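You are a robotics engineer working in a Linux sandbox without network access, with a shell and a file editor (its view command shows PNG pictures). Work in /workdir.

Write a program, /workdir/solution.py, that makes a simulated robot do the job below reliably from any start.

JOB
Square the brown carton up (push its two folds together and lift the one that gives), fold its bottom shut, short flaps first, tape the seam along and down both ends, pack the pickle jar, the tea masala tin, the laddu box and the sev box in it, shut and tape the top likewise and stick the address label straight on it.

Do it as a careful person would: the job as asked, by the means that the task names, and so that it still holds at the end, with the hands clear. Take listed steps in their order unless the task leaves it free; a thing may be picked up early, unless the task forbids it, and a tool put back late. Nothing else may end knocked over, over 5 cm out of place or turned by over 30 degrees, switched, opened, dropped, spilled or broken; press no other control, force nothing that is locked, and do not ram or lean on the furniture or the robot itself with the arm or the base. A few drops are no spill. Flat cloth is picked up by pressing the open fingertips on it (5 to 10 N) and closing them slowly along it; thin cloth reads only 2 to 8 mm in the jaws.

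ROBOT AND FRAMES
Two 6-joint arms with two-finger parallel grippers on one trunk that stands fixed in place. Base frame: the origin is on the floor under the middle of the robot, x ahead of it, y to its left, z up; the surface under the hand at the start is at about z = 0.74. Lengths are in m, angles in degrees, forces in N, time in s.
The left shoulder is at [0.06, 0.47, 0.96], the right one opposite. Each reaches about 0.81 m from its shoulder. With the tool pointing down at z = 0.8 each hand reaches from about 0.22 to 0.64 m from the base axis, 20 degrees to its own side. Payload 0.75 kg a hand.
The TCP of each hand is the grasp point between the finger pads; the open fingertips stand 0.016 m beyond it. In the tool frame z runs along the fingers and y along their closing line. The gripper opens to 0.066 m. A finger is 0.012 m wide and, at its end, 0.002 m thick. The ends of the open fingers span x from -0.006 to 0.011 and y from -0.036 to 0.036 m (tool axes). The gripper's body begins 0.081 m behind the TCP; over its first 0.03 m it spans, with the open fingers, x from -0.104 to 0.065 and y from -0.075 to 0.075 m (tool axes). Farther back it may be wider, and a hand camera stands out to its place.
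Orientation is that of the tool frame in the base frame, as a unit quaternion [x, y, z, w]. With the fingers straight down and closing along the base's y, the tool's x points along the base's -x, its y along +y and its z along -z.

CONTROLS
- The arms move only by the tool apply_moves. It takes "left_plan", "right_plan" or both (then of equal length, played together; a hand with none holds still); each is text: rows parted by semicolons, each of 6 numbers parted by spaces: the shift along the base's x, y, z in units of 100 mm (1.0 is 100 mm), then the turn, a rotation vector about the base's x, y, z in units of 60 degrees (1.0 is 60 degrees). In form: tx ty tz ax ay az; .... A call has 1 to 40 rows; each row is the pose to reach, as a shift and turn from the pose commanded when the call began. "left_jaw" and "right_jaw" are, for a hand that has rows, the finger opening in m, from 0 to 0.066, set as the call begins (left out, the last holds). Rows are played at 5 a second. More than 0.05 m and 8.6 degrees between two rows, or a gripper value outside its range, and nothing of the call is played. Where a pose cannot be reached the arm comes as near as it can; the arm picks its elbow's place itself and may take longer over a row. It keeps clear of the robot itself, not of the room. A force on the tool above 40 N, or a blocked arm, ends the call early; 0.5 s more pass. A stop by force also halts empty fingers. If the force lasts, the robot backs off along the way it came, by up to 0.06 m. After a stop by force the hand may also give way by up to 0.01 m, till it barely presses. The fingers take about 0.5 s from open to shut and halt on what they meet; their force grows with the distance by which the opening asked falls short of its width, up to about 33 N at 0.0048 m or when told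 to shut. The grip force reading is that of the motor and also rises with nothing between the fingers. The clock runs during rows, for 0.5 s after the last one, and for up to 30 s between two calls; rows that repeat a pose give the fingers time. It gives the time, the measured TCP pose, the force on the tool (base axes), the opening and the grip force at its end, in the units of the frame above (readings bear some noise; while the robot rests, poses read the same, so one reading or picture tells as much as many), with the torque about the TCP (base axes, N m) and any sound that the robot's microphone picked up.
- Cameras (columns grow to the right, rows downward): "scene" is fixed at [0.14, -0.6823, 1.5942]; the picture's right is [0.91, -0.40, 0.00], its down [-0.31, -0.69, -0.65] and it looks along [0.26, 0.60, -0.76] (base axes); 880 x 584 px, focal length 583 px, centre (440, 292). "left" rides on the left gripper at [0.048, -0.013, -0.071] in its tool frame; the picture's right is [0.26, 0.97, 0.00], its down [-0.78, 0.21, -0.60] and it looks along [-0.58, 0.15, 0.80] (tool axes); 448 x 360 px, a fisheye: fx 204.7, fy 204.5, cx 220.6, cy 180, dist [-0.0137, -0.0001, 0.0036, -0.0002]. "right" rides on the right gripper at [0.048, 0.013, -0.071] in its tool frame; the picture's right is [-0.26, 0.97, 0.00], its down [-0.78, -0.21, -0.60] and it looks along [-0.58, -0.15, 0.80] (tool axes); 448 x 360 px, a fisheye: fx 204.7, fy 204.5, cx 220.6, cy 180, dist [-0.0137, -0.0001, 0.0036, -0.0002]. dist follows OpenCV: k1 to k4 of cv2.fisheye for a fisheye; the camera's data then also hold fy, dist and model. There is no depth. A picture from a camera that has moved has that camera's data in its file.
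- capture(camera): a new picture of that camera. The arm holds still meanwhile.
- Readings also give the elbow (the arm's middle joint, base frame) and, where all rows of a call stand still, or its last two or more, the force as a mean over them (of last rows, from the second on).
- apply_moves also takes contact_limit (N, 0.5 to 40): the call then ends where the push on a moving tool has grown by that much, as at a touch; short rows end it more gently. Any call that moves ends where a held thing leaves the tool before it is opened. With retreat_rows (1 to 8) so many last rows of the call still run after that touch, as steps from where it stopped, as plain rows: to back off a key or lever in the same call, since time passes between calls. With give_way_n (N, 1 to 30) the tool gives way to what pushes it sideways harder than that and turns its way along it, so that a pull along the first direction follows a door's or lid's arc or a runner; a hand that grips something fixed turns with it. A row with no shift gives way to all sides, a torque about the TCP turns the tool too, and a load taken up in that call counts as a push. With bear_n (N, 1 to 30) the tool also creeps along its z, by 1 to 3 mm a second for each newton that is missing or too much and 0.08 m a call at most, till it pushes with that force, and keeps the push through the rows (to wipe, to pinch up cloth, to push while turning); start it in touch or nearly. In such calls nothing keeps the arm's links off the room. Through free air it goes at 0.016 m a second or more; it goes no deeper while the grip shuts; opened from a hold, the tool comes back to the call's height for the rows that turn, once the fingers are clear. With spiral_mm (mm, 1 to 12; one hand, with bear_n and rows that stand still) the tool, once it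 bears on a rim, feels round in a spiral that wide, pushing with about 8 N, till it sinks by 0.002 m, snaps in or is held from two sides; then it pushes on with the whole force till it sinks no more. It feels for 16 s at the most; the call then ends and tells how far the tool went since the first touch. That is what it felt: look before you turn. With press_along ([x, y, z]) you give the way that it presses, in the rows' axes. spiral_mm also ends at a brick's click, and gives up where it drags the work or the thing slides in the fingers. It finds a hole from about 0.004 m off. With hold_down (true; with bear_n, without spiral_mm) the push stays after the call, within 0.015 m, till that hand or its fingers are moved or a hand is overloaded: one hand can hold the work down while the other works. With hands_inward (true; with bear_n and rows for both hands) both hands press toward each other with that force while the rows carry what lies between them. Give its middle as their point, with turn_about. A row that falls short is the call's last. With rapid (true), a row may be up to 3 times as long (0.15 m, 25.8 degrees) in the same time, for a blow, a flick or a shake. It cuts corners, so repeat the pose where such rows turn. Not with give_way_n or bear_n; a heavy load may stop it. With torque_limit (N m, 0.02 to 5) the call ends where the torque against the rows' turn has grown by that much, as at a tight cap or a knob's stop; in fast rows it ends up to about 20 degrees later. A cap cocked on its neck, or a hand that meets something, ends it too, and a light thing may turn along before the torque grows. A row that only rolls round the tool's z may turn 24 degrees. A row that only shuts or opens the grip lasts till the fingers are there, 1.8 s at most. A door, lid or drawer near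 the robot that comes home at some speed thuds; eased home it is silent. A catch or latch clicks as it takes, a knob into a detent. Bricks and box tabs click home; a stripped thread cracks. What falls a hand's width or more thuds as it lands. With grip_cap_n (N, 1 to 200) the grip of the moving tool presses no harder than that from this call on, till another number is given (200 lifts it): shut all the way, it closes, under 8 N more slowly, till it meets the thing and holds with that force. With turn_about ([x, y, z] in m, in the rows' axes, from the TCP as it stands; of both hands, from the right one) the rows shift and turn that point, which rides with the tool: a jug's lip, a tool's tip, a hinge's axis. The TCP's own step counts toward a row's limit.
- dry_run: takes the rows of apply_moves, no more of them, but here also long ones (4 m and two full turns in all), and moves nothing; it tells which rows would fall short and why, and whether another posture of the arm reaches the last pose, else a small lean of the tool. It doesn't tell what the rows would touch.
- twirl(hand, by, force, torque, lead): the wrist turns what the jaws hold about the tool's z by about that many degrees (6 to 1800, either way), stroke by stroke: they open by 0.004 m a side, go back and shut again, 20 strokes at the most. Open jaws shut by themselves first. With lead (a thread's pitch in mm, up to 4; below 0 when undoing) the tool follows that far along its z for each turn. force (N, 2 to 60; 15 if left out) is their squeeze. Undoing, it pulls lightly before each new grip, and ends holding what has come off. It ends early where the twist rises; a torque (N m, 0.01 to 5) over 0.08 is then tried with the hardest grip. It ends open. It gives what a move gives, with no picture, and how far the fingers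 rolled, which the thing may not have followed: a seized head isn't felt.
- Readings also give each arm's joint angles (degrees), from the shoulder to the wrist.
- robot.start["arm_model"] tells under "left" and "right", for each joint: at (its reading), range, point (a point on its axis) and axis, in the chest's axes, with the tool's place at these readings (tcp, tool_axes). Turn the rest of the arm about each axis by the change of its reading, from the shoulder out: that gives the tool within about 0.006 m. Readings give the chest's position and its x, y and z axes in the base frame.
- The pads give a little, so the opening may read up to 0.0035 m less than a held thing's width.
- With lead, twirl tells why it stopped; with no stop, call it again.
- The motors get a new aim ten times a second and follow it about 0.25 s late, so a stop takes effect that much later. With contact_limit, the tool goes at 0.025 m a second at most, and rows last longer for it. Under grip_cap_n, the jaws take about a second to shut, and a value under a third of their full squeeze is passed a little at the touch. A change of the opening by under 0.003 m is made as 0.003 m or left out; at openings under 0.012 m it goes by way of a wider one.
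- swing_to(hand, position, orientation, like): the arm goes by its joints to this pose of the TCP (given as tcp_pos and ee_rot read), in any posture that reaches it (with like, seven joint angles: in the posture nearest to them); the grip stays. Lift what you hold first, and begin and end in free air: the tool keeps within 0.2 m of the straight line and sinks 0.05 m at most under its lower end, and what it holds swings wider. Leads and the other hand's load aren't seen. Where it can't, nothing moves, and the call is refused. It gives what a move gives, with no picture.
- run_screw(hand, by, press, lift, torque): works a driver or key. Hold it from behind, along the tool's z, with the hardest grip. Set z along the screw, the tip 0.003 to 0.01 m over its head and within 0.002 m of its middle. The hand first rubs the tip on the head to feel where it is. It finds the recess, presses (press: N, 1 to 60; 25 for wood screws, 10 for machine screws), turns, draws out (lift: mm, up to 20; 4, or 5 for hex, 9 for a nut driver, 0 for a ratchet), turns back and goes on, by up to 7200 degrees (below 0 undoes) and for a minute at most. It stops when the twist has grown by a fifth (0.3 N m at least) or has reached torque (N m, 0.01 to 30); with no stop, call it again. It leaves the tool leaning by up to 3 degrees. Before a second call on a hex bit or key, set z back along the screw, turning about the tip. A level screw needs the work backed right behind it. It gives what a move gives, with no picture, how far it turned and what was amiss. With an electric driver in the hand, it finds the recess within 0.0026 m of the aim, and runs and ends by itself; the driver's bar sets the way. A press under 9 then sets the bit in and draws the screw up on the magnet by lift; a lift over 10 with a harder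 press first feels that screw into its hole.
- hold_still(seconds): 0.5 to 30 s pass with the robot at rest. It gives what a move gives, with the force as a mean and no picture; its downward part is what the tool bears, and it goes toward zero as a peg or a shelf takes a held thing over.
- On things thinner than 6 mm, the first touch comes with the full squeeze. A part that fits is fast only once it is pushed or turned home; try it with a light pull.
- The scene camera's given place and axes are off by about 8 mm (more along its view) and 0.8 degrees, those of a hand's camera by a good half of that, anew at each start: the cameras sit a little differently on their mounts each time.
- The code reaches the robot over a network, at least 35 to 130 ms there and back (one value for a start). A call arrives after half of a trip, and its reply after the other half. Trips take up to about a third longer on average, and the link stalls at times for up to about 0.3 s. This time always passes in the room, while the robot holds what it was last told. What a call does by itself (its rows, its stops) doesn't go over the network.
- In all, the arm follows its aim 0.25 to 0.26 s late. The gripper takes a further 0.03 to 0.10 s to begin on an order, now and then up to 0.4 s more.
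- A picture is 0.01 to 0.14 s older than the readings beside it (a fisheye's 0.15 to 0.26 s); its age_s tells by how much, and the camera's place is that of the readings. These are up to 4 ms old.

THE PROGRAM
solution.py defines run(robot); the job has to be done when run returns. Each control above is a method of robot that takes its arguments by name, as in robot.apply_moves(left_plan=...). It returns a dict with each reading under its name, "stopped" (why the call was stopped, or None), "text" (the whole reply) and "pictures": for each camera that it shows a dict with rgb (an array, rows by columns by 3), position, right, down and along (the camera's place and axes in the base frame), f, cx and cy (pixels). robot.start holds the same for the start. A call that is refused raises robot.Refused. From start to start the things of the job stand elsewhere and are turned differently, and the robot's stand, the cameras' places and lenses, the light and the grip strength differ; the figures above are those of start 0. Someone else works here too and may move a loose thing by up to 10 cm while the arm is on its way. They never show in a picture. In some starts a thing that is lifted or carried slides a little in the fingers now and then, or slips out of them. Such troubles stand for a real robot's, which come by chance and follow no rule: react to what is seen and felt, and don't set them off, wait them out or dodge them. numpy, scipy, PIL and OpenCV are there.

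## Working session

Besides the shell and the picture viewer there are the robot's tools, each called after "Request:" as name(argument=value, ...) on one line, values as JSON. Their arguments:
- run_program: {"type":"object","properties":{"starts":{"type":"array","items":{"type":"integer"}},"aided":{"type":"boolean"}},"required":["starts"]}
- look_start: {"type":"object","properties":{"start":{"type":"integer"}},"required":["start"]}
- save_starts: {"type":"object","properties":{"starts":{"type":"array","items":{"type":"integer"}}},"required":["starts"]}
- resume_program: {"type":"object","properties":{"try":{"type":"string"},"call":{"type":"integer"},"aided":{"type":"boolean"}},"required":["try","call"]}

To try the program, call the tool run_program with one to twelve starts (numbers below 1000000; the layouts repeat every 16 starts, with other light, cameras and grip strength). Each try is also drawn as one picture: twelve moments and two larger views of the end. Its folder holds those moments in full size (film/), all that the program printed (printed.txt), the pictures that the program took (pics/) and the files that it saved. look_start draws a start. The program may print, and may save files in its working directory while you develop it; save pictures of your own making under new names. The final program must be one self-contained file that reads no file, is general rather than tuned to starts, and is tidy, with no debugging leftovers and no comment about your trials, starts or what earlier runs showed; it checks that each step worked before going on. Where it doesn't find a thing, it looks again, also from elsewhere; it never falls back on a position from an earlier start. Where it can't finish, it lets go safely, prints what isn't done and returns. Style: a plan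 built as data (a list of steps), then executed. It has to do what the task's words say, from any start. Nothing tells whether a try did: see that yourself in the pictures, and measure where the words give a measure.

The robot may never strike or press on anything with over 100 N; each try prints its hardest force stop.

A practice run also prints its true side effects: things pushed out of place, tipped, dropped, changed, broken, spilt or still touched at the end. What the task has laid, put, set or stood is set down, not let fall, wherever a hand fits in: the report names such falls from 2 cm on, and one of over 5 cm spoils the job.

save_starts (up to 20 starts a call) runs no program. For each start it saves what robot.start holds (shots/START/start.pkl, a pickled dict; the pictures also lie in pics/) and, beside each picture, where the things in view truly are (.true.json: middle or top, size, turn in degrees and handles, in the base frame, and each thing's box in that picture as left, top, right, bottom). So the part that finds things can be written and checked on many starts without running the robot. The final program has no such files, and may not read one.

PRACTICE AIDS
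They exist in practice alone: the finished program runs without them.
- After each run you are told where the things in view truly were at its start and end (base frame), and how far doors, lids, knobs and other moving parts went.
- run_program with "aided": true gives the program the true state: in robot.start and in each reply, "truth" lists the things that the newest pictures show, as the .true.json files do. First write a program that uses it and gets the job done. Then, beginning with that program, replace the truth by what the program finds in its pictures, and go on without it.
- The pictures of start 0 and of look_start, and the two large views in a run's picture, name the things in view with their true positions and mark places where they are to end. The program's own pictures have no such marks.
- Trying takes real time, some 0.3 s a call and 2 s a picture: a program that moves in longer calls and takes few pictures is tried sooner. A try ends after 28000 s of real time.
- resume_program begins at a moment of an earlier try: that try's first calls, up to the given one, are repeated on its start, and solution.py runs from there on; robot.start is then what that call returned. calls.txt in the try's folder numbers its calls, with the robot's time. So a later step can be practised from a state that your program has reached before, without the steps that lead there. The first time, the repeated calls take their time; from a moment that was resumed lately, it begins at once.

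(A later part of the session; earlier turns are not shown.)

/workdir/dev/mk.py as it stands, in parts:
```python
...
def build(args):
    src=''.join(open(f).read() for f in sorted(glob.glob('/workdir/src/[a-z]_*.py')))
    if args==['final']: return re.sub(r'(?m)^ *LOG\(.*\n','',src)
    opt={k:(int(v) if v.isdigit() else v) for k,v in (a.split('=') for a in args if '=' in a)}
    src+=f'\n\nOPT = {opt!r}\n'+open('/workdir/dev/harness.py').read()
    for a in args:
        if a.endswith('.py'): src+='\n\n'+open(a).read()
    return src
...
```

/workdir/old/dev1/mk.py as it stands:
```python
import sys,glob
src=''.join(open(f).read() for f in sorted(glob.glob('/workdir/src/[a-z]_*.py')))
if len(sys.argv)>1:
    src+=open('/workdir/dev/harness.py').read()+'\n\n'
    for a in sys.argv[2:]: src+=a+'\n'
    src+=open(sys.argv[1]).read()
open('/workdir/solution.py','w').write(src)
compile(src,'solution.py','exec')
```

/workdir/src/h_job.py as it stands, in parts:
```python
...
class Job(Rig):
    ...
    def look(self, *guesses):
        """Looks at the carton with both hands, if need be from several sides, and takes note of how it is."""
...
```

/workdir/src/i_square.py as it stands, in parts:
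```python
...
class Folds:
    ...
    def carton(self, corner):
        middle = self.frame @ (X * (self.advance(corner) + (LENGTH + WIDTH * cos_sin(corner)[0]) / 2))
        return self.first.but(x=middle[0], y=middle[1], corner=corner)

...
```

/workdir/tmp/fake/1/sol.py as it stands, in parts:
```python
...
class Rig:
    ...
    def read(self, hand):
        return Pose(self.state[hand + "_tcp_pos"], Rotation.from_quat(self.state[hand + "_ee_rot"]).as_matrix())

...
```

```bash
cd /workdir; cat src/k_flaps.py src/l_tape.py src/m_pack.py src/z_plan.py
```

```text
# ---------------------------------------------------------------- folding the flaps

# Where a fingertip goes: the flap's angle, the distance from its hinge and the height over the middle of its board.
FOLD_SHORT = ((-20, 0.055, 0.006), (0, 0.055, 0.006), (30, 0.055, 0.006), (60, 0.048, 0.006), (90, 0.035, 0.006),
              (110, 0.034, 0.004), (126, 0.034, 0.001))
FOLD_OVER_GOODS = FOLD_SHORT[:5] + ((95, 0.034, 0.004), (100, 0.034, 0.001))
FOLD_LONG = ((-20, 0.055, 0.006), (0, 0.055, 0.006), (20, 0.055, 0.006), (40, 0.055, 0.006), (65, 0.05, 0.006),
             (90, 0.04, 0.004), (90, 0.04, 0.001))
SPREAD = ((30, 0.092, -0.006), (28, 0.06, -0.006), (0, 0.052, -0.006), (-30, 0.05, -0.006), (-60, 0.048, -0.006),
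          (-90, 0.045, -0.006))
RAISE = ((-45, 0.11, 0.006), (-66, 0.085, 0.006), (-45, 0.06, 0.006), (-15, 0.055, 0.006), (6, 0.055, 0.006))


def stroke(carton, wall, stops, along, *form):
    R = attitude(*form)
    return [tips_at(carton.flap(wall, angle) @ vec(along, height, radius), R).ahead(0.004) for angle, radius, height in stops]


def stroke_options(carton, wall, alongs, leans, rolls=range(0, 360, 45)):
    return [(along, *form) for along in alongs for form in attitudes(carton.panel(wall).R[:, 1], leans, rolls=rolls)]


def push_flaps(job, walls, stops, leans, width, seconds, back):
    """Both hands push opposite flaps through their stops, hold them there and go back through some of the stops."""
    carton = job.carton
    walls, stops = dict(zip(HANDS, walls)), dict(zip(HANDS, stops))
    moving = [wall + " flap" for wall in walls.values()]

    def legs(hand, *option):
        way = stroke(carton, walls[hand], stops[hand], *option)
        return [Leg(way[:1], width), Leg(way, width, PANELS, moving)]
    rolls = (0, 180) if width else range(0, 360, 45)
    options = job.choose_pair({hand: stroke_options(carton, walls[hand], [0.0], leans, rolls) for hand in HANDS}, legs)
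    ways = {hand: stroke(carton, walls[hand], stops[hand], *options[hand]) for hand in HANDS}
    job.travel(**{hand: ways[hand][0] for hand in HANDS}, jaws=dict.fromkeys(HANDS, width), rest=1)
    job.move(**{hand: ways[hand][1:] for hand in HANDS}, speed=0.06, free=False)
    job.wait(seconds)
    job.move(**{hand: [way[i] for i in back] + [way[back[-1]].ahead(-0.05)] for hand, way in ways.items()}, speed=0.1)
    return job.look(carton.but(**{walls[hand]: 0.58 * stops[hand][-1][0] for hand in HANDS}), carton)


def fold_short_flaps(job):
    left = FOLD_OVER_GOODS if job.carton.under else FOLD_SHORT
    carton = push_flaps(job, ("left", "right"), (left, FOLD_SHORT), (-5, 5, 15, 25), 0.0, 6, (4, 3))
    if min(carton.left, carton.right) < 48:
        raise Failure("the short flaps don't stay folded")


def spread_flaps(job, *walls):
    carton = push_flaps(job, walls, (SPREAD, SPREAD), (-10, 0, 10, 20, 30), 0.066, 2, (4, 3))
    if max(getattr(carton, wall) for wall in walls) > -30:
        raise Failure("the flaps don't stay spread")


def raise_long_flaps(job):
    carton = push_flaps(job, ("far", "near"), (RAISE, RAISE), (0, 10, 20), 0.066, 1, (3,))
    if min(carton.far, carton.near) < -15:
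        raise Failure("the long flaps don't stay up")


def wedge(carton, tilt, sway, flip, across):
    """The way of the open right hand that holds both short flaps down, one by a tip and one by a flank."""
    R = turn(X, sway) @ turn(Y, tilt)
    return [carton.top @ tool(vec(x, across, z) + R @ vec(0.034, 0, 0.016), R @ -Z, R @ X * flip)
            for x, z in ((-0.062, 0.085), (-0.062, 0.04), (-0.049, -0.007))]


def push_long_flap(job, hand, wall, alongs):
    """Pushes a long flap shut and keeps the finger on it. Returns the way back."""
    def legs(hand, *option):
        return [Leg(stroke(job.carton, wall, FOLD_LONG, *option), 0.0, PANELS, [wall + " flap"])]
    options = stroke_options(job.carton, wall, alongs, (5, 15, 25, 35))
    way = legs(hand, *job.choose(hand, options, legs, lambda along, *form: 0.1 * abs(along)))[0].poses
    job.travel(**{hand: way[0]}, jaws={hand: 0.0}, rest=1)
    job.move(**{hand: way[1:]}, speed=0.06, rest=1, free=False)
    job.note_carton(job.carton.but(**{wall: 90.0}))
    return way[5:1:-1] + [way[2].ahead(-0.03)]


def fold_long_flaps(job):
    """With the short flaps held down, the far flap is brought over them; then both long flaps are creased shut."""
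    if min(job.carton.left, job.carton.right) < 48:
        fold_short_flaps(job)
    carton = job.carton
    arc = [carton.toward(carton.but(far=38.0), share) for share in np.linspace(0, 1, 3)]

    def legs(hand, *option):
        if hand == "right":
            return [Leg(wedge(carton, *option), 0.066, ignore=("left flap", "right flap"))]
        grips = [pinch(step, "far", *option) for step in arc]
        return [Leg([grips[0].ahead(-0.04), grips[0]], 0.03, ignore=("far flap", "left flap", "right flap")),
                Leg(grips, 0.004, ignore=("far flap", "left flap", "right flap"))]
    job.note_carton(arc[-1])
    options = job.choose_pair({"left": product(range(-60, 61, 15), (1, -1), (-0.08, -0.06, -0.04)),
                               "right": product((24, 28), range(-30, 31, 10), (1, -1), (-0.02, -0.01, 0))}, legs)
    job.note_carton(carton)
    grips = [pinch(step, "far", *options["left"]) for step in arc]
    holding = wedge(carton, *options["right"])
    job.travel(left=grips[0].ahead(-0.04), right=holding[0], jaws={"left": 0.03, "right": 0.066}, rest=1)
    job.move(left=grips[0], speed=0.05, rest=1)
    job.move(jaws={"left": 0.0}, rest=4, free=False)
    if job.width("left") < 0.0012:
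        raise Failure("the far flap was missed")
    job.move(right=holding[1:], speed=0.06, rest=1, free=False)
    job.move(left=grips[1:], spin=20, rest=1, free=False)
    job.move(right=holding[1::-1], speed=0.08)
    job.note_carton(arc[-1].but(left=88.0, right=88.0))
    right = push_long_flap(job, "right", "near", (0.02, 0.0, -0.02, -0.04))
    job.move(left=grips[1], jaws={"left": 0.03}, rest=1)
    job.move(left=grips[1].ahead(-0.085))
    job.note_carton(job.carton.but(far=19.0))
    left = push_long_flap(job, "left", "far", (0.0, -0.02, -0.04, -0.06))
    job.wait(6)
    job.move(left=left, right=right, speed=0.08)
    carton = job.look(carton.but(near=51.0, far=51.0, left=80.0, right=80.0))
    if min(carton.near, carton.far) < 40:
        raise Failure("the long flaps don't stay folded")


# ---------------------------------------------------------------- taping

# The gun's frame lies on its roller's axis, x toward its nose. In the hand its nose sinks till its tail finds a rest.
GUN_GRIP = tool(vec(-0.19, 0.033, -0.004), turn(Y, -48) @ -Z, -Y)
SUNK_GRIP = Pose().turned(Y, 7.5, about=GUN_GRIP.p).shifted(0.008 * X).inv() @ GUN_GRIP
GUN_BALLS = np.array([(0, 0, z, 0.014) for z in (-0.014, 0.014)] + [(-0.037, 0.005, z, 0.022) for z in (-0.008, 0.008)]
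                     + [(-0.109 + 0.028 * c, 0.055 + 0.028 * s, 0, 0.031) for c, s in map(cos_sin, range(0, 360, 60))]
                     + [(x, 0.005, -0.015, 0.018) for x in (-0.07, -0.1, -0.13, -0.16)]
                     + [(x, 0.033, 0, 0.018) for x in (-0.18, -0.21, -0.245, -0.277)])

# Where the roller is sent, along the seam and above the hinges, and the gun's lean. What lies inside the carton gives the push.
TO_FIRST_END = ((0.14, 0.01, -8), (0.135, -0.04, -12))
UP_FIRST_END = ((0.12, -0.04, -12), (0.08, -0.04, -12), (0.08, -0.046, -12), (0.08, -0.006, -12), (0.122, -0.012, -10))
ONTO_SEAM = ((0.125, 0.024, -3), (0.09, 0.024, 3), (0.09, 0.003, 5), (0.04, 0.003, 10))
ALONG_SEAM = ((0.0, 0.003, 20), (-0.05, 0.002, 32), (-0.1, 0.002, 42))
DOWN_LAST_END = ((-0.11, 0.024, 50), (-0.138, 0.018, 60), (-0.135, -0.012, 65), (-0.12, -0.012, 65), (-0.096, 0.003, 65),
                 (-0.096, -0.04, 65))
CUT = ((-0.106, -0.048, 50), (-0.111, -0.05, 38), (-0.115, -0.05, 28), (-0.15, -0.05, 38))
AWAY = ((-0.16, 0.05, 40),)


def gun_way(carton, stops, grip):
    poses = []
    for x, z, lean in stops:
        nose = turn(Y, -lean) @ -Z
        poses.append(carton.top @ Pose((x, 0, z), np.column_stack([nose, np.cross(-Y, nose), -Y])) @ grip)
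    return poses


def pressing(carton, x, y, heights, *form):
    """A hand's way down onto a point of the carton's top."""
    return [tips_at(carton.top @ vec(x, y, z), attitude(*form)) for z in heights]


def bring_to_tape(job):
    """Carries the carton to where the gun can be led over its whole seam and down both ends."""
    start = job.carton
    stops = TO_FIRST_END + UP_FIRST_END[1:4] + ALONG_SEAM[1:2] + DOWN_LAST_END[1::2] + CUT[2:] + AWAY

    def worth(carton):
        room = min(job.carton_room(carton), AMPLE)
        if room > 0:
            job.note_carton(carton)
            job.note_let_go("right")
            room = min(room, job.room("right", [Leg([job.places[GUN] @ GUN_GRIP], 0.05, ignore=(GUN, "table"))]))
            job.load["right"] = np.c_[SUNK_GRIP.inv() @ GUN_BALLS[:, :3], GUN_BALLS[:, 3]]
            room = min(room, job.room("right", [Leg(gun_way(carton, stops, SUNK_GRIP), 0.022, ignore=PANELS + (GUN,))]))
        return min(room, 0.015) - 0.05 * np.hypot(carton.x - 0.375, carton.y + 0.06)
    end = max((start.but(x=x, y=y, yaw=yaw, left=0.0, right=0.0) for x, y, yaw in product(
        np.arange(0.33, 0.43, 0.015), np.arange(-0.11, 0.04, 0.02), range(-50, -19, 6))), key=worth)
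    LOG('  station', np.round(end[:3], 3), round(worth(end), 4))
    job.note_let_go("right")
    job.note_carton(start)
    carry(job, end)


def take_gun(job):
    place = job.find(GUN)
    grip = place @ GUN_GRIP
    job.travel(right=grip.shifted(0.07 * Z), jaws={"right": 0.05}, rest=2)
    place = job.confirm(GUN)
    grip = place @ GUN_GRIP
    job.move(right=grip.shifted(0.03 * Z), rest=1)
    job.move(right=grip, speed=0.05, rest=1)
    job.move(jaws={"right": 0.0}, rest=5, free=False)
    if not 0.017 < job.width("right") < 0.027:
        raise Failure("the gun's handle was missed")
    job.note_held("right", GUN, SUNK_GRIP, GUN_BALLS)
    job.move(right=grip.shifted(0.07 * Z), speed=0.06)


def gun_in_hand(job):
    """The tool's pose in the frame of the gun that it holds, as its camera shows it."""
    expected = job.pose("right") @ job.held["right"][1].inv()
    pose, quality = find_held(job.view("right"), GUN, expected, vec(0.008, 0.002, 0.02, 0.01, 0.1, 0.01))
    if job.width("right") < 0.015:
        raise Failure("the gun has slipped out of the hand")
    if quality > 0.4:
        job.note_held("right", GUN, pose.inv() @ job.pose("right"), GUN_BALLS)
    return job.held["right"][1]


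def put_gun_back(job):
    slid = (job.held["right"][1].p - GUN_GRIP.p) * (1, 0, 0)
    grip = job.places[GUN] @ GUN_GRIP.shifted(slid)
    job.travel(right=grip.shifted(0.07 * Z), speed=0.15, spin=30)
    job.move(right=grip, speed=0.04, rest=1, free=False)
    job.move(jaws={"right": 0.055}, rest=3)
    job.note_let_go("right")
    job.note_thing(GUN, job.places[GUN])
    job.move(right=grip.shifted(0.08 * Z))


def tape_seam(job):
    """Lays one strip up one end, along the seam and down the other end, while the left hand holds the carton."""
    carton = job.carton
    shut = carton.but(near=90.0, far=90.0, left=90.0, right=90.0)

    def lead(stops, free=False):
        job.move(right=gun_way(carton, stops, job.held["right"][1]), speed=0.05, spin=20, rest=1, free=free)

    def sweep(stops):
        return job.sweep("right", Leg(gun_way(carton, stops, job.held["right"][1]), 0.022))
    take_gun(job)
    job.travel(right=gun_way(carton, TO_FIRST_END, SUNK_GRIP)[0].shifted(0.03 * X), speed=0.15, spin=30, rest=2)
    gun_in_hand(job)

    def hold(hand, x, *form):
        return [Leg(pressing(carton, x, 0, (0.075, 0.03, 0.0), *form), 0.066, PANELS, FLAPS)]
    forms = attitudes(-carton.top.R[:, 0], (20, 30, 40, 50), [0], (0, 180))
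    x, *form = job.choose("left", [(x, *form) for x in (-0.01, -0.03) for form in forms], hold,
                          beside=sweep(UP_FIRST_END[-2:] + ONTO_SEAM))
    holding = pressing(carton, x, 0, (0.075, 0.03, -0.012), *form)
    job.travel(left=holding[0], jaws={"left": 0.066}, rest=1)
    job.move(left=holding[1:], speed=0.05, rest=1, free=False)
    job.note_carton(shut)
    lead(TO_FIRST_END, free=True)
    lead(UP_FIRST_END)
    lead(ONTO_SEAM)

    def anchor(hand, x, *form):
        return [Leg(pressing(carton, x, 0.052, (0.04, 0.004), *form), 0.0, PANELS)]
    forms = attitudes(carton.top.R[:, 1], (15, 30, 45), (-40, -20, 0, 20, 40))
    x, *form = job.choose("left", [(x, *form) for x in (-0.04, 0.0, 0.04) for form in forms], anchor,
                          beside=sweep(ONTO_SEAM[-1:] + ALONG_SEAM + DOWN_LAST_END[1::2] + CUT[2:3]))
    anchoring = pressing(carton, x, 0.052, (0.04, 0.01, -0.012), *form)
    job.move(left=holding[1], speed=0.06)
    job.travel(left=anchoring[0], jaws={"left": 0.0}, speed=0.15)
    job.move(left=anchoring[1:], speed=0.05, rest=1, free=False)
    for stops in (ALONG_SEAM, DOWN_LAST_END, CUT):
        lead(stops)
    job.move(left=anchoring[0])
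    job.park("left")
    lead(AWAY, free=True)
    put_gun_back(job)
    carton = job.look(shut, carton)
    if min(carton.near, carton.far) < 80:
        raise Failure("the tape doesn't hold the flaps shut")
    job.note_carton(carton.but(near=90.0, far=90.0, left=90.0, right=90.0))
    check_tape(job)


def check_tape(job):
    top = job.carton.top
    for hand, end in (("left", -1), ("right", 1)):
        job.peek(hand, top @ vec(end * 0.109, 0, -0.02), job.carton.yaw + (end > 0) * 130 - (end < 0) * 15, 45, 0.2)


# ---------------------------------------------------------------- packing

# Where each of the goods stands in the carton, the level of the floor there, and how it leans to keep a finger off the wall.
BERTHS = {JAR: (-0.059, 0.034, -0.042, 0), TIN: (-0.058, -0.033, -0.042, 0),
          LADDU: (0.069, 0.0, -0.042, -12), SEV: (0.009, 0.0, -0.046, 0)}


def berth(carton, name, about_face=0):
    x, y, floor, lean = BERTHS[name]
    half = THINGS[name].parts[0].half
    return carton.pose @ Pose((x, y, floor + half[2] + half[0] * abs(cos_sin(lean)[1])), turn(Y, lean) @ turn(Z, about_face))


def pack(job, name):
    """Takes one of the goods by its top and sets it down in the carton."""
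    body = THINGS[name].parts[0]
    opening = 2 * body.half[0] + 0.007
    place = job.find(name)

    def grip_at(pitch):
        return tool(vec(0, 0, body.half[2] - 0.014), turn(X, pitch) @ -Z, X).ahead(-0.016)

    def legs(hand, yaw, pitch, about_face):
        taken, set_down = place @ Pose(R=turn(Z, yaw)) @ grip_at(pitch), berth(job.carton, name, about_face) @ grip_at(pitch)
        return [Leg([taken.shifted(0.08 * Z), taken], 0.066, ignore=(name,)),
                Leg([set_down.shifted(0.13 * Z), set_down], opening, WALLS + GOODS)]
    options = product(range(0, 360, 15) if body.cylinder else (0, 180), range(-30, 31, 10), (0, 180))
    yaw, pitch, about_face = job.choose("left", options, legs, lambda yaw, pitch, about_face: 2e-4 * abs(pitch))
    grip = grip_at(pitch)
    taken = legs("left", yaw, pitch, about_face)[0].poses[-1]
    job.travel(left=taken.shifted(0.06 * Z), jaws={"left": 0.066}, rest=2)
    seen = job.confirm(name)
    taken = taken.shifted(seen.p - place.p) if body.cylinder else seen @ place.inv() @ taken
    job.move(left=taken.shifted(0.025 * Z), speed=0.06, rest=1)
    job.move(left=taken, speed=0.05, rest=1)
    job.move(jaws={"left": 0.0}, rest=6, free=False, grip_cap_n=20)
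    if job.width("left") < 0.03:
        raise Failure(f"the {name} was missed")
    job.places[name] = taken @ grip.inv()
    job.note_held("left", name, grip, np.array([(0, y, 0, 0.036) for y in ((0,) if body.cylinder else (-0.02, 0.02))]))
    job.move(left=taken.shifted(0.09 * Z), speed=0.08)
    job.travel(left=(berth(job.carton, name, about_face) @ grip).shifted(0.12 * Z), speed=0.2, rest=2)
    job.confirm_carton("left")
    set_down = berth(job.carton, name, about_face) @ grip
    job.move(left=set_down.shifted(0.1 * Z), speed=0.05, rest=1)
    job.move(left=set_down.shifted(0.02 * Z), speed=0.06)
    if job.width("left") < 0.03 or job.pose("left").p[2] > set_down.p[2] + 0.03:
        raise Failure(f"the {name} did not go into the carton")
    job.move(left=set_down.shifted(-0.001 * Z), speed=0.04, rest=1, free=False)
    job.move(jaws={"left": opening}, rest=3, grip_cap_n=200)
    job.note_let_go("left")
    job.note_thing(name, berth(job.carton, name))
    job.move(left=[set_down.ahead(-0.03), set_down.ahead(-0.03).shifted(0.11 * Z)], speed=0.08, rest=2)
    job.confirm_carton("left")


def check_packing(job):
    job.look()
    for name in GOODS:
        job.solids.pop(name, None)


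# ---------------------------------------------------------------- the label

LABEL_BALLS = np.array([(*(turn(Y, 43) @ vec(x, y, 0) - 0.057 * X), 0.02) for x in (0.04, 0.095) for y in (-0.02, 0.02)])


def label_grip(swing, dip, flip):
    """The tool's pose in the label's frame, with its pads on the end that stands out from the feeder."""
    R = turn(Y, dip)
    return tool(vec(-0.044, 0, 0), R @ turn(Z, swing) @ X, R @ Z * flip).ahead(-0.016)


def label_spot(carton, across, about_face):
    return carton.top @ Pose((0, across, BOARD / 2), turn(Z, about_face))


def laying(spot, grip):
    """The way of the hand that lays the hanging label down, free end first, without dragging it."""
    return [spot @ grip.shifted(vec(0.1 - np.sqrt(0.01 - height ** 2), 0, height)) for height in (0.07, 0.06, 0.05, 0.04, 0.03, 0.024)]


def stick_label(job):
    job.park("left")
    place = job.find(LABEL)

    def legs(hand, swing, dip, flip, across, about_face):
        grip = label_grip(swing, dip, flip)
        return [Leg([place @ grip.shifted(-0.035 * X), place @ grip], 0.03, [LABEL]),
                Leg(laying(label_spot(job.carton, across, about_face), grip)[::5], 0.008, PANELS)]
    options = product([*range(-90, -29, 10), *range(30, 91, 10)], (25, 30, 40), (1, -1), (-0.02, 0.02), (0, 180))
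    *form, across, about_face = job.choose("right", options, legs, lambda swing, dip, *_: 1e-4 * (abs(abs(swing) - 65) + abs(dip - 30)))
    grip = label_grip(*form)
    job.travel(right=place @ grip.shifted(-0.035 * X), jaws={"right": 0.03}, rest=2)
    place = job.confirm(LABEL)
    job.move(right=place @ grip.shifted(-0.017 * X), speed=0.05, rest=1)
    job.move(right=place @ grip, speed=0.04, rest=1)
    job.move(jaws={"right": 0.0}, rest=4, free=False)
    job.move(right=[place @ grip.shifted(by) for by in (vec(-0.043, 0, 0.026), vec(-0.033, 0, 0.075), vec(-0.033, 0, 0.135))], speed=0.05)
    job.note_held("right", LABEL, grip, LABEL_BALLS)
    spot = label_spot(job.carton, across, about_face)
    way = laying(spot, grip)
    job.travel(right=way[0].shifted(0.03 * Z), rest=2)
    job.note_let_go("right")
    job.move(right=way, speed=0.04, rest=1)

    def press(hand, *form):
        return [Leg([tips_at(spot @ vec(0.04, 0, z), attitude(*form)) for z in (0.04, 0.004)], 0.0, PANELS)]
    form = job.choose("left", attitudes(job.carton.top.R[:, 1], (10, 25, 40), (-40, -20, 0, 20, 40), range(0, 360, 30)), press)
    pin = [tips_at(spot @ vec(0.04, 0, z), attitude(*form)) for z in (0.04, 0.008, -0.008)]
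    job.travel(left=pin[0], jaws={"left": 0.0}, rest=1)
    job.move(left=pin[1], speed=0.05, rest=1)
    job.move(left=pin[2], speed=0.03, rest=2, free=False)
    loose = way[-1].shifted(0.003 * Z)
    job.move(right=loose, jaws={"right": 0.008}, rest=4, free=False)
    job.move(right=loose.shifted(-0.05 * spot.R[:, 0]), speed=0.03, free=False)
    job.move(right=job.goal("right").ahead(-0.05).shifted(0.04 * Z), jaws={"right": 0.05})
    job.move(left=pin[1::-1])
    job.park("right")
    smooth_label(job, spot)
    job.look()


def smooth_label(job, spot):
    """Presses the label on from end to end, with a fingertip near each of its long edges."""
    def dabs(heights, *form):
        return [tips_at(spot @ vec(x, 0, z), attitude(*form)) for x in np.linspace(0.048, -0.048, 5) for z in heights]
    form = job.choose("left", attitudes(spot.R[:, 0], range(-40, 41, 10), [0], (0, 180)),
                      lambda hand, *form: [Leg(dabs([0.003], *form), 0.054, PANELS)], lambda azimuth, lean, *_: 1e-4 * abs(lean))
    way = dabs((0.012, -0.008, 0.012), *form)
    job.travel(left=way[0].shifted(0.02 * Z), jaws={"left": 0.054})
    job.move(left=way + [way[-1].shifted(0.03 * Z)], speed=0.04)


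# ---------------------------------------------------------------- the plan

def close_end(end):
    return [(f"bring the carton to the tape gun for its {end}", bring_to_tape),
            (f"fold the {end}'s short flaps", fold_short_flaps),
            (f"fold the {end}'s long flaps", fold_long_flaps),
            (f"tape the {end}", tape_seam)]


PLAN = [("find the flat carton", calibrate),
        ("find the other things", survey),
        ("square the carton up", square_up),
        ("stand it bottom up", stand_up),
        *close_end("bottom"),
        ("tip the carton over", tip_over),
        ("stand it on its bottom", stand_up),
        ("spread the short flaps", spread_flaps, "left", "right"),
        ("spread the long flaps", spread_flaps, "far", "near"),
        *[(f"pack the {name}", pack, name) for name in GOODS],
        ("see that all is packed", check_packing),
        ("raise the long flaps", raise_long_flaps),
        *close_end("top"),
        ("stick the label on", stick_label),
        ("take the hands away", Job.park, *HANDS)]


def withdraw(job):
    """Puts back what the hands hold and takes them clear of everything."""
    for hand in HANDS:
        job.sync(hand)
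    job.park(*HANDS)


def carry_out(job, step, *arguments):
    """Does a step, starting afresh if it fails. Returns what stood in the way in the end, if anything."""
    for job.attempt in range(4):
        try:
            if job.attempt:
                withdraw(job)
                if job.carton:
                    job.look()
            step(job, *arguments)
            return None
        except (Failure, job.robot.Refused) as failure:
            trouble = failure
            print("trouble:", trouble)
    return trouble


def give_up(job, trouble, index):
    try:
        withdraw(job)
    except (Failure, job.robot.Refused) as failure:
        print("The hands could not be taken away:", failure)
    print(f"Stopped, as {trouble}. Not done:", "; ".join(words for words, *_ in PLAN[index:]))


def run(robot):
    job = Job(robot)
    for index, (_, *step) in enumerate(PLAN):
        trouble = carry_out(job, *step)
        if trouble:
            return give_up(job, trouble, index)
    print("The carton is packed, taped and labelled.")
```

```bash
cd /workdir; cat dev/fake.py dev/harness.py dev/lay2.py dev/mk.py dev/show.py dev/util.py dev/t_things.py
```

```text
# fake.py LAYOUT [first last]: runs the plan against an ideal kinematic robot, perception = expectation
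import sys,os,pickle,numpy as np
from scipy.spatial.transform import Rotation
sys.path.insert(0,'/workdir/dev')
from mk import build
from lay2 import world
n=int(sys.argv[1]); os.makedirs(f'/workdir/tmp/fake/{n}',exist_ok=True); os.chdir(f'/workdir/tmp/fake/{n}')
T=world(n)
if 'red tape gun' not in T: T['red tape gun']=dict(centre=[0.46,T['address label']['centre'][1]+0.17,0.769],yaw=-2)
if 'address label' not in T: T['address label']=dict(centre=[0.39,T['red tape gun']['centre'][1]-0.17,0.815],yaw=-95)
for k,t in T.items(): t['name']=k
def before(job,index):
    if index==0:
        c,_=g['true_carton'](list(T.values()),g['Carton'](0,0,0,2)); job.note_carton(c)
        from util import start_view
        job.edge=g['find_table_edge']([start_view(n,'scene',g)]); g['LOG']('flat',g['fmt'](c),'edge',job.edge.p,g['heading'](job.edge.R[:,0])); job.park('left','right'); return True
    f.grip={'pack':0.045,'tape':0.022}.get(g['PLAN'][index][0][:4],0.0026)
    if len(sys.argv)>3 and index>int(sys.argv[3]): return True
g={'__name__':'sol','FAKE':dict(world=list(T.values()),before=before)}
src=build([]); open('sol.py','w').write(src); exec(compile(src,'sol.py','exec'),g)
class Fake:
    class Refused(Exception): pass
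    def __init__(s):
        s.start=pickle.load(open(f'/workdir/shots/{n}/start.pkl','rb')); s.pics=s.start['pictures']
        s.st={k:v for k,v in s.start.items() if k!='pictures'}; s.st['stopped']=None; s.st['text']=''; s.grip=0
    def apply_moves(s,**k):
        for h in ('left','right'):
            if h+'_jaw' in k: s.st[h+'_width']=k[h+'_jaw'] or (s.grip if h=='right' or s.grip!=0.022 else 0)
            if h+'_plan' not in k: continue
            rows=np.array([r.split() for r in k[h+'_plan'].split(';')],float)/np.repeat([10,3/np.pi],3)
            P=getattr(s,h,g['Pose'](s.st[h+'_tcp_pos'],Rotation.from_quat(s.st[h+'_ee_rot']).as_matrix()))
            Q=P.nudged(rows[-1]); setattr(s,h,Q); q=g['joints_for'](h,Q)[0]
            q=q-sys._getframe(2).f_locals['rows'][-1][h][2]; Q=g['chain'](h,q)[2]
            s.st[h+'_tcp_pos']=list(Q.p); s.st[h+'_ee_rot']=list(Rotation.from_matrix(Q.R).as_quat()); s.st[h+'_joint angles']=list(np.insert(q,2,0))
        s.st['time_s']+=len(rows)/5+0.5
        return dict(s.st)
    def capture(s,camera): return dict(pictures={camera:s.pics[camera]})
    def hold_still(s,seconds): s.st['time_s']+=seconds; return dict(s.st)
f=Fake(); g['run'](f)


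# ================= dev harness (not in the final program)
import pickle, json, time, traceback, os, sys
np.set_printoptions(precision=4, suppress=True, linewidth=200)
OPT = globals().get('OPT', {})
FAKE = globals().get('FAKE')


class Spy:
    def __init__(self, robot):
        self._r, self.start, self.Refused = robot, robot.start, robot.Refused
        self.n = OPT.get('call', 0); self.last = robot.start
        self.truth = {t['name']: t for t in robot.start.get('truth', [])}; self.fresh = []
        self.f = open('log.pkl', 'wb'); self.tag = ''

    def __getattr__(self, name):
        def call(**kw):
            self.n += 1
            r = getattr(self._r, name)(**kw)
            if 'time_s' in r and 'left_tcp_pos' in r: self.last = r
            self.fresh = r.get('truth', []) or []
            for t in self.fresh: self.truth[t['name']] = t
            pickle.dump(dict(n=self.n, name=name, kw=kw, reply={k: v for k, v in r.items() if k != 'pictures'}, tag=self.tag,
                             state={k: v for k, v in self.last.items() if k not in ('pictures', 'text', 'truth', 'arm_model')}), self.f)
            self.f.flush()
            if r.get('stopped'): LOG(f'  [{self.n}] stopped:', r['stopped'])
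            if r.get('heard'): LOG(f'  [{self.n}] heard', r['heard'])
            return r
        return call


_logf = None


def LOG(*a):
    global _logf
    if _logf is None: _logf = open('log.txt', 'w')
    print(' '.join(str(x) for x in a).replace('np.float64', '').replace('np.int64', ''), file=_logf, flush=True)


def _plain(o):
    if isinstance(o, Carton): return {'__carton__': [float(x) for x in o]}
    if isinstance(o, dict): return {k: _plain(v) for k, v in o.items()}
    if isinstance(o, (list, tuple)): return type(o)(_plain(v) for v in o)
    if hasattr(o, '__dict__') and type(o).__name__ in globals() and not isinstance(o, np.ndarray):
        d = {k: _plain(v) for k, v in o.__dict__.items() if k not in ('robot', 'state', 'colours', 'evidences')}
        return {'__cls__': type(o).__name__, **d, **({'evidences': {}} if isinstance(o, View) else {})}
    return o


def _live(o):
    if isinstance(o, dict):
        if '__carton__' in o: return Carton(*o['__carton__'])
        d = {k: _live(v) for k, v in o.items() if k != '__cls__'}
        if '__cls__' in o:
            obj = object.__new__(globals()[o['__cls__']]); obj.__dict__.update(d); return obj
        return d
    if isinstance(o, (list, tuple)): return type(o)(_live(v) for v in o)
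    return o


def keep(kind, n, **things):
    if FAKE: return
    os.makedirs('v', exist_ok=True); pickle.dump(_plain(things), open(f'v/{n:04d}_{kind}.pkl', 'wb'))


_oldview = Rig.view


def _view(self, camera):
    v = _oldview(self, camera); v.n = self.robot.n; v.camera = camera
    v.truth = list(self.robot.fresh)
    if not FAKE:
        os.makedirs('v', exist_ok=True); pickle.dump(_plain(v), open(f'v/{self.robot.n:04d}_{camera}.pkl', 'wb'))
    return v


Rig.view = _view


def true_carton(T, guess):
    """Carton in the canonical frame nearest to guess, from a truth list; also the tilt that it can't express."""
    T = {t['name'].replace('brown carton', '').strip(): t for t in T if 'brown carton' in t['name']}
    th = T['left wall']['now'] if 'left wall' in T else 180 - T['back wall']['now'] if 'back wall' in T else None
    if th is None: return None, 0
    c, s = cos_sin(th)
    W = {'front': vec(-0.07 * c, 0.07 * s + 0.002, 0), 'back': vec(0.07 * c, -0.07 * s - 0.002, 0),
         'left': vec(-0.105 - 0.002 * s, -0.002 * c, 0), 'right': vec(0.105 + 0.002 * s, 0.002 * c, 0)}
    out = []
    for n, t in T.items():
        w = n.split()
        if n == '': out.append((W['front'], t['centre']))
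        elif w[-1] == 'wall': out.append((W[w[0]], t['centre']))
        elif w[-1] == 'flap': out.append((W[w[0]] + Z * (0.048 if w[0] in ('front', 'back') else 0.044) * (1 if w[1] == 'top' else -1), t['pivot']))
    if len(out) < 4: return None, 0
    a, b = np.array([o[0] for o in out]), np.array([o[1] for o in out])
    R = Rotation.align_vectors(b - b.mean(0), a - a.mean(0))[0].as_matrix(); p = b.mean(0) - R @ a.mean(0)
    if guess.under > 45: end, names = 'top', ('back', 'front', 'left', 'right'); th = 180 - th
    else: end, names = 'bottom', ('front', 'back', 'left', 'right'); R = R @ turn(X, 180)
    roll = np.degrees(np.arctan2(R[2, 1], R[2, 2])); snapped = 90.0 * round(roll / 90)
    flaps = [T.get(f'{n} {end} flap', {}).get('now', g) for n, g in zip(names, guess[4:8])]
    return Carton(p[0], p[1], heading(R[:, 0]), th, *flaps, snapped, guess.under), np.hypot(roll - snapped, np.degrees(R[2, 0]))


def fmt(c): return '(%.0f %.0f %.1f th%.1f n%.0f f%.0f l%.0f r%.0f R%.0f)' % (c.x * 1000, c.y * 1000, *c[2:9])


_track = track_carton


def track_carton(views, *guesses):
    if FAKE: return guesses[0], 1.0
    t0 = time.time(); c, q = _track(views, *guesses)
    T = {t['name']: t for v in views for t in v.truth}
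    t, tilt = true_carton(list(T.values()), guesses[0]) if T else (None, 0)
    keep('track', views[-1].n, views=[f'{v.n:04d}_{v.camera}' for v in views], guesses=list(guesses), truth=t, found=c)
    LOG(f'  track [{views[-1].n}] {fmt(c)} q{q:.2f} {time.time() - t0:.1f}s' + (f' true {fmt(t)}' + (f' tilt {tilt:.0f}' if tilt > 2 else '') if t else ''))
    return (t, 1.0) if t and OPT.get('truth') else (c, q)


def true_thing(T, name):
    t = {t['name']: t for t in T}.get('red tape gun' if name == GUN else name)
    if t is None: return None
    P = flat_pose(*t['centre'][:2], t['yaw'] + (90 if name == LABEL else 0), THINGS[name].level)
    return P @ Pose((0.141, -0.05, 0)) if name == GUN else P


_find = find_thing


def find_thing(views, name, near=None):
    if FAKE: return (near or true_thing(FAKE['world'], name)), 1.0
    t0 = time.time(); P, q = _find(views, name, near)
    t = true_thing([t for v in views for t in v.truth], name)
    keep('find' + name[:3], views[-1].n, views=[f'{v.n:04d}_{v.camera}' for v in views], name=name, near=near, truth=t, found=P)
    LOG(f'  find [{views[-1].n}] {name} {(P.p[:2] * 1000).round(0)} {heading(P.R[:, 0]):.1f} q{q:.2f} {time.time() - t0:.1f}s'
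        + (f' err {((P.p - t.p)[:2] * 1000).round(0)} {wrap(heading(P.R[:, 0]) - heading(t.R[:, 0]), 180):.1f}' if t else ''))
    if t and OPT.get('truth') and (P.gap(Pose(t.p, P.R))[0] > 0.012 or q < 0.45 or name not in (JAR, TIN) and abs(wrap(heading(P.R[:, 0]) - heading(t.R[:, 0]), 180)) > 5):
        return (t if near is None or t.gap(near)[1] < 90 else t @ Pose(R=turn(Z, 180))), 1.0
    return P, q


def true_gun(T, G0):
    t = {t['name']: t for t in T}.get('red tape gun')
    if t is None or not t.get('handles'): return None
    h, c = np.array(t['handles'][0]), np.array(t['centre']); d = G0.R.T @ (c - h)
    R = G0.R @ turn(Y, -np.degrees(np.arctan2(d[2], d[0]))); R = R @ turn(Z, heading(R.T @ (c - h)) - 10.25)
    return Pose((h + c) / 2 - R @ vec(-0.188, 0.0415, 0), R)


_held = find_held


def find_held(view, name, expected, spread):
    if FAKE: return expected, 1.0
    P, q = _held(view, name, expected, spread); t = true_gun(view.truth, expected) if name == GUN else None
    keep('held' + name[:3], view.n, views=[f'{view.n:04d}_{view.camera}'], name=name, expected=expected, spread=spread, truth=t, found=P)
    def six(Q): return (Pose().to(expected.inv() @ Q) * np.repeat([1000, 57.3], 3)).round(0)
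    LOG(f'  held [{view.n}] {name} {six(P)} q{q:.2f}' + (f' true {six(t)}' if t else ''))
    return (t, 1.0) if t and OPT.get('truth') else (P, q)


def run(robot):
    robot = Spy(robot); first = 0; t0 = time.time()
    if 'call' in OPT:
        S = _live(pickle.load(open(f'/workdir/runs/{OPT["try"]}/state_{OPT["call"]}.pkl', 'rb')))
        job, first = S['job'], S['index']; job.robot, job.state = robot, robot.start
    else:
        job = Job(robot)
    for index in range(first, OPT.get('last', len(PLAN) - 1) + 1):
        words, step, *arguments = PLAN[index]; robot.tag = words
        LOG(f'== {index} {words} [{robot.n}] sim {robot.last["time_s"]:.0f} real {time.time() - t0:.0f}')
        if FAKE and FAKE['before'](job, index): continue
        if not FAKE: pickle.dump(_plain(dict(job=job, index=index)), open(f'state_{robot.n}.pkl', 'wb'))

        def logged(job, *arguments):
            try: step(job, *arguments)
            except Exception as e:
                LOG(f'!! [{robot.n}] attempt {job.attempt}', repr(e), [(f.name, f.lineno) for f in traceback.extract_tb(e.__traceback__)[1:]])
                if OPT.get('once') or FAKE: raise SystemError from e
                raise
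        try: trouble = carry_out(job, logged, *arguments)
        except SystemError as e:
            trouble = e
            if not isinstance(e.__cause__, (Failure, robot.Refused)): LOG(traceback.format_exc())
            if not FAKE: job.view('scene')
        if trouble:
            LOG('STOPPED at', index, words)
            if not FAKE and not OPT.get('once'): give_up(job, trouble, index)
            return
    if not FAKE: pickle.dump(_plain(dict(job=job, index=index + 1)), open(f'state_{robot.n}.pkl', 'wb'))
    LOG(f'== END [{robot.n}] sim {robot.last["time_s"]:.0f} real {time.time() - t0:.0f}')
    if 'after' in globals(): after(job)
from util import *
def world(s):
    T={}
    for k in (s%16,s%16+16):
        for c in ('scene','left','right'):
            for t in json.load(open(f'/workdir/shots/{k}/pics/000_{c}.true.json'))['things']: T.setdefault(t['name'],t)
    if s%16==1: T['red tape gun']=dict(centre=[0.446,-0.28,0.769],yaw=-7)
    return T
if __name__=='__main__':
    names=set()
    for s in range(16):
        T=world(s); names|=set(T)
        f=lambda n:('%.3f,%.3f/%d'%(*T[n]['centre'][:2],T[n]['yaw']) if n in T else '-')
        print(s,'front',f('brown carton'),'gun',f('red tape gun'),'label',f('address label'),'feed',f('label feeder'),'tray',f('yellow tray'),'leaf',*[f(n) for n in T if 'leaf' in n or 'instr' in n or 'sheet' in n])
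    print(sorted(n for n in names if 'brown carton' not in n)); T=world(0); print(T['address label'],T.get('label feeder'),world(2).get('label feeder'))
# mk.py final | mk.py [key=value ...] [file.py]   (keys: try, call, last, truth, once)
import sys,glob,re
def build(args):
    src=''.join(open(f).read() for f in sorted(glob.glob('/workdir/src/[a-z]_*.py')))
    if args==['final']: return re.sub(r'(?m)^ *LOG\(.*\n','',src)
    opt={k:(int(v) if v.isdigit() else v) for k,v in (a.split('=') for a in args if '=' in a)}
    src+=f'\n\nOPT = {opt!r}\n'+open('/workdir/dev/harness.py').read()
    for a in args:
        if a.endswith('.py'): src+='\n\n'+open(a).read()
    return src
if __name__=='__main__':
    src=build(sys.argv[1:]); compile(src,'solution.py','exec'); open('/workdir/solution.py','w').write(src)
# usage: show.py [run] [first] [last] [cols] [scale] ; contact sheet of the program's pictures
from util import *
import argparse
p=argparse.ArgumentParser(); p.add_argument('-r',default=None); p.add_argument('-a',type=int,default=0); p.add_argument('-b',type=int,default=99999)
p.add_argument('-c',type=int,default=4); p.add_argument('-s',type=float,default=1.0); p.add_argument('-k',default=''); p.add_argument('-crop',default=None); p.add_argument('-n',default=None); p.add_argument('-o',default='a')
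a=p.parse_args()
run=lastrun() if a.r is None else sorted(glob.glob('/workdir/runs/'+a.r+'*'))[0]
ims=[]
for f in sorted(glob.glob(run+'/v/*.pkl')):
    name=os.path.basename(f)[:-4]; n=int(name[:4])
    if a.a<=n<=a.b and a.k in name and (a.n is None or n in map(int,a.n.split(','))):
        im=pickle.load(open(f,'rb'))['rgb']
        if 'scene' in name:
            if a.crop: x0,y0,x1,y1=map(int,a.crop.split(',')); im=im[y0:y1,x0:x1]
            k=min(448/im.shape[1],360/im.shape[0])*a.s
        else: k=a.s
        im=cv2.resize(im,None,fx=k,fy=k,interpolation=cv2.INTER_CUBIC if k>1 else cv2.INTER_AREA)
        cv2.putText(im,name,(3,12),0,0.45,(255,255,0),1); ims.append(im)
sheet(ims,a.c,f'/workdir/tmp/{a.o}.png'); print(run,len(ims))
import sys,json,pickle,glob,os
sys.path.insert(0,'/workdir/src')
import numpy as np, cv2
from PIL import Image
np.set_printoptions(precision=4,suppress=True,linewidth=200)
def load_src(files=None):
    g={}
    for f in sorted(glob.glob('/workdir/src/[a-z]_*.py')):
        if files and os.path.basename(f)[0] not in files: continue
        exec(compile(open(f).read(),f,'exec'),g)
    g={k:v for k,v in g.items() if not k.startswith('__')}
    return g
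def loadpic(path):
    d=json.load(open(path[:-4]+'.json')); d['rgb']=np.array(Image.open(path).convert('RGB')); return d
def truth(start):
    T={}
    for c in ['scene','left','right']:
        for t in json.load(open(f'/workdir/shots/{start}/pics/000_{c}.true.json'))['things']: T[t['name']]=t
    return T
def sheet(ims,cols,path,scale=1.0):
    ims=[np.array(Image.open(i).convert('RGB')) if isinstance(i,str) else i for i in ims]
    ims=[cv2.resize(i,None,fx=scale,fy=scale,interpolation=cv2.INTER_CUBIC if scale>1 else cv2.INTER_AREA) if scale!=1 else i for i in ims]
    h=max(i.shape[0] for i in ims); w=max(i.shape[1] for i in ims)
    rows=(len(ims)+cols-1)//cols
    W=np.zeros((rows*h,cols*w,3),np.uint8)
    for k,i in enumerate(ims):
        if i.ndim==2: i=np.dstack([i]*3)
        W[k//cols*h:k//cols*h+i.shape[0],k%cols*w:k%cols*w+i.shape[1]]=i
    Image.fromarray(W).save(path)
def draw(view,segs,s=2,col=(0,255,0),im=None,pose=None):
    if im is None: im=cv2.resize(view.rgb,None,fx=s,fy=s,interpolation=cv2.INTER_CUBIC)
    for a,b in segs:
        P=np.linspace(a,b,12); q=(view.project(P,pose)+0.5)*s-0.5
        cv2.polylines(im,[np.round(np.clip(q,-1e4,1e4)*16).astype(np.int32)],False,col,1,cv2.LINE_AA,4)
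    return im
def lastrun(k=1): return sorted(glob.glob('/workdir/runs/*'),key=lambda p:(int(os.path.basename(p).split('_')[0]),os.path.getmtime(p)))[-k]
def live(o,G):
    if isinstance(o,dict):
        d={k:live(v,G) for k,v in o.items() if k!='__cls__'}
        if '__cls__' in o:
            obj=object.__new__(G[o['__cls__']]); obj.__dict__.update(d); return obj
        return d
    if isinstance(o,(list,tuple)): return type(o)(live(v,G) for v in o)
    return o
def views(run,G):
    return {os.path.basename(f)[:-4]:live(pickle.load(open(f,'rb')),G) for f in sorted(glob.glob(run+'/v/*.pkl'))}

def overlay(view,solids,s=2,im=None,col=(0,255,0),G=None):
    if im is None:
        im=view.rgb.copy(); h=view.hidden>0; im[h]=(im[h]*0.6+np.array([60,0,60])).astype(np.uint8)
        im=cv2.resize(im,None,fx=s,fy=s,interpolation=cv2.INTER_CUBIC)
    for i,marks,found,normal,w in G['edge_finds'](view,solids,2.5):
        q=(view.project(solids[i].pose@marks)+0.5)*s-0.5
        for a,ww in zip(q,w):
            if np.isfinite(ww): cv2.circle(im,tuple(np.round(a*16).astype(int)),16,col if ww>0.6 else (0,255,255) if ww>0.2 else (255,0,255),-1,cv2.LINE_AA,4)
    return im
def start_view(s,c,G):
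    v=G['View'](loadpic(f'/workdir/shots/{s}/pics/000_{c}.png')); st=pickle.load(open(f'/workdir/shots/{s}/start.pkl','rb'))
    for h in ('left','right'):
        q=np.delete(np.array(st[h+'_joint angles']),2); b=G['arm_balls'](h,q,G['hand_balls'](h,st[h+'_width'])); v.hide(b+[0,0,0,0.003])
    return v
from util import *
from lay2 import world
import time
G=load_src('abcdefg'); globals().update(G)
ims=[]
for s in map(int,sys.argv[1].split(',')):
    T=world(s); v=start_view(s,'left',G); im=None; out=[]
    for n in GOODS:
        t0=time.time(); P,q=find_thing([v],n); im=overlay(v,parts_at(n,P),im=im,G=G)
        out.append('%s %s q%.2f %.1fs'%(n[:3],((P.p-T[n]['centre'])*1000).round(0) if n in T else '?',q,time.time()-t0))
    ims.append(im); v=start_view(s,'scene',G); im=None
    for n in (GUN,LABEL):
        t0=time.time(); P,q=find_thing([v],n); im=overlay(v,parts_at(n,P),im=im,G=G,s=1.2)
        out.append('%s %s %.0f q%.2f %.1fs'%(n[:3],P.p.round(3),heading(P.R[:,0]),q,time.time()-t0))
    E=find_table_edge([v]); draw(v,[(E@vec(0,-.5,0),E@vec(0,.5,0))],s=1.2,im=im)
    ims.append(im); print(s,' | '.join(out))
sheet(ims,2,'/workdir/tmp/a.png',0.9)
```

View /workdir/start0/pics/000_scene.png

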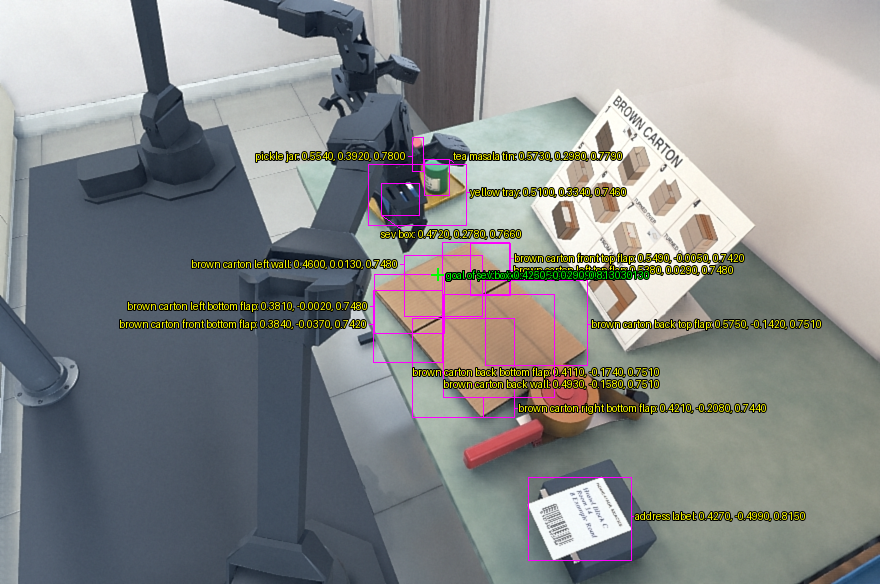

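```bash
cd /workdir/dev; python3 - <<'E'
s=open('fake.py').read()
s=s.replace("src=build([]); open","src=build([]).replace('if slack > 0.011 or','if 0 and slack > 0.011 or 0 and').replace('job.look(folds.carton(78), folds','job.look(folds.carton(80), folds'); open")
open('fake.py','w').write(s)
E
time python3 fake.py 1; grep -v " mv" ../tmp/fake/1/log.txt | cut -c1-220
```

```text
== 0 find the flat carton [0] sim 0 real 0
flat (425 -20 -91.0 th2.0 n0 f0 l0 r-0 R90) edge [0.256 0.036 0.74 ] 0.0
== 1 find the other things [1] sim 3 real 0
  choose vantage left 0.0198 (0, 0, 150, 0)
  choose vantage right 0.0198 (0, 0, -150, 0)
== 2 square the carton up [5] sim 6 real 1
  open 0.5 {'left': ((0.017286574361554403), ((-0.03), 0, -1)), 'right': ((0.01767605437213225), ((-0.03), 0, -1))}
  level {'left': (-0.00699985336136999), 'right': (-0.007000111105201046)}
  misses {'left': (-3.460444153446929e-08), 'right': (2.7798499509290586e-05)}
  opened 0.016864526535617104 -0.006557136155310728
  choose vantage left 0.0197 (0, 0, 150, 0)
  choose vantage right 0.0197 (0, 0, -150, 0)
  choose set_corners right 0.0134 (24, -1)
  choose vantage left 0.0197 (0, 0, 150, 0)
  choose vantage right 0.0197 (0, 0, -150, 0)
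== 3 stand it bottom up [33] sim 60 real 2
  choose carry -0.0004 [((0.0029), (40, 1, 0)), ((-0.0004), (-30, -1, -0.015))]
   path left [ 39.  50.  36.  29. 124.  49.] 0.0137
!! [39] attempt 0 Failure("the left arm can't follow its path") [('stand_up', 1382), ('carry', 1374), ('move', 424), ('_paced', 568)]
STOPPED at 3 stand it bottom up
real	0m4.347s
user	0m3.864s
sys	0m0.101s
```

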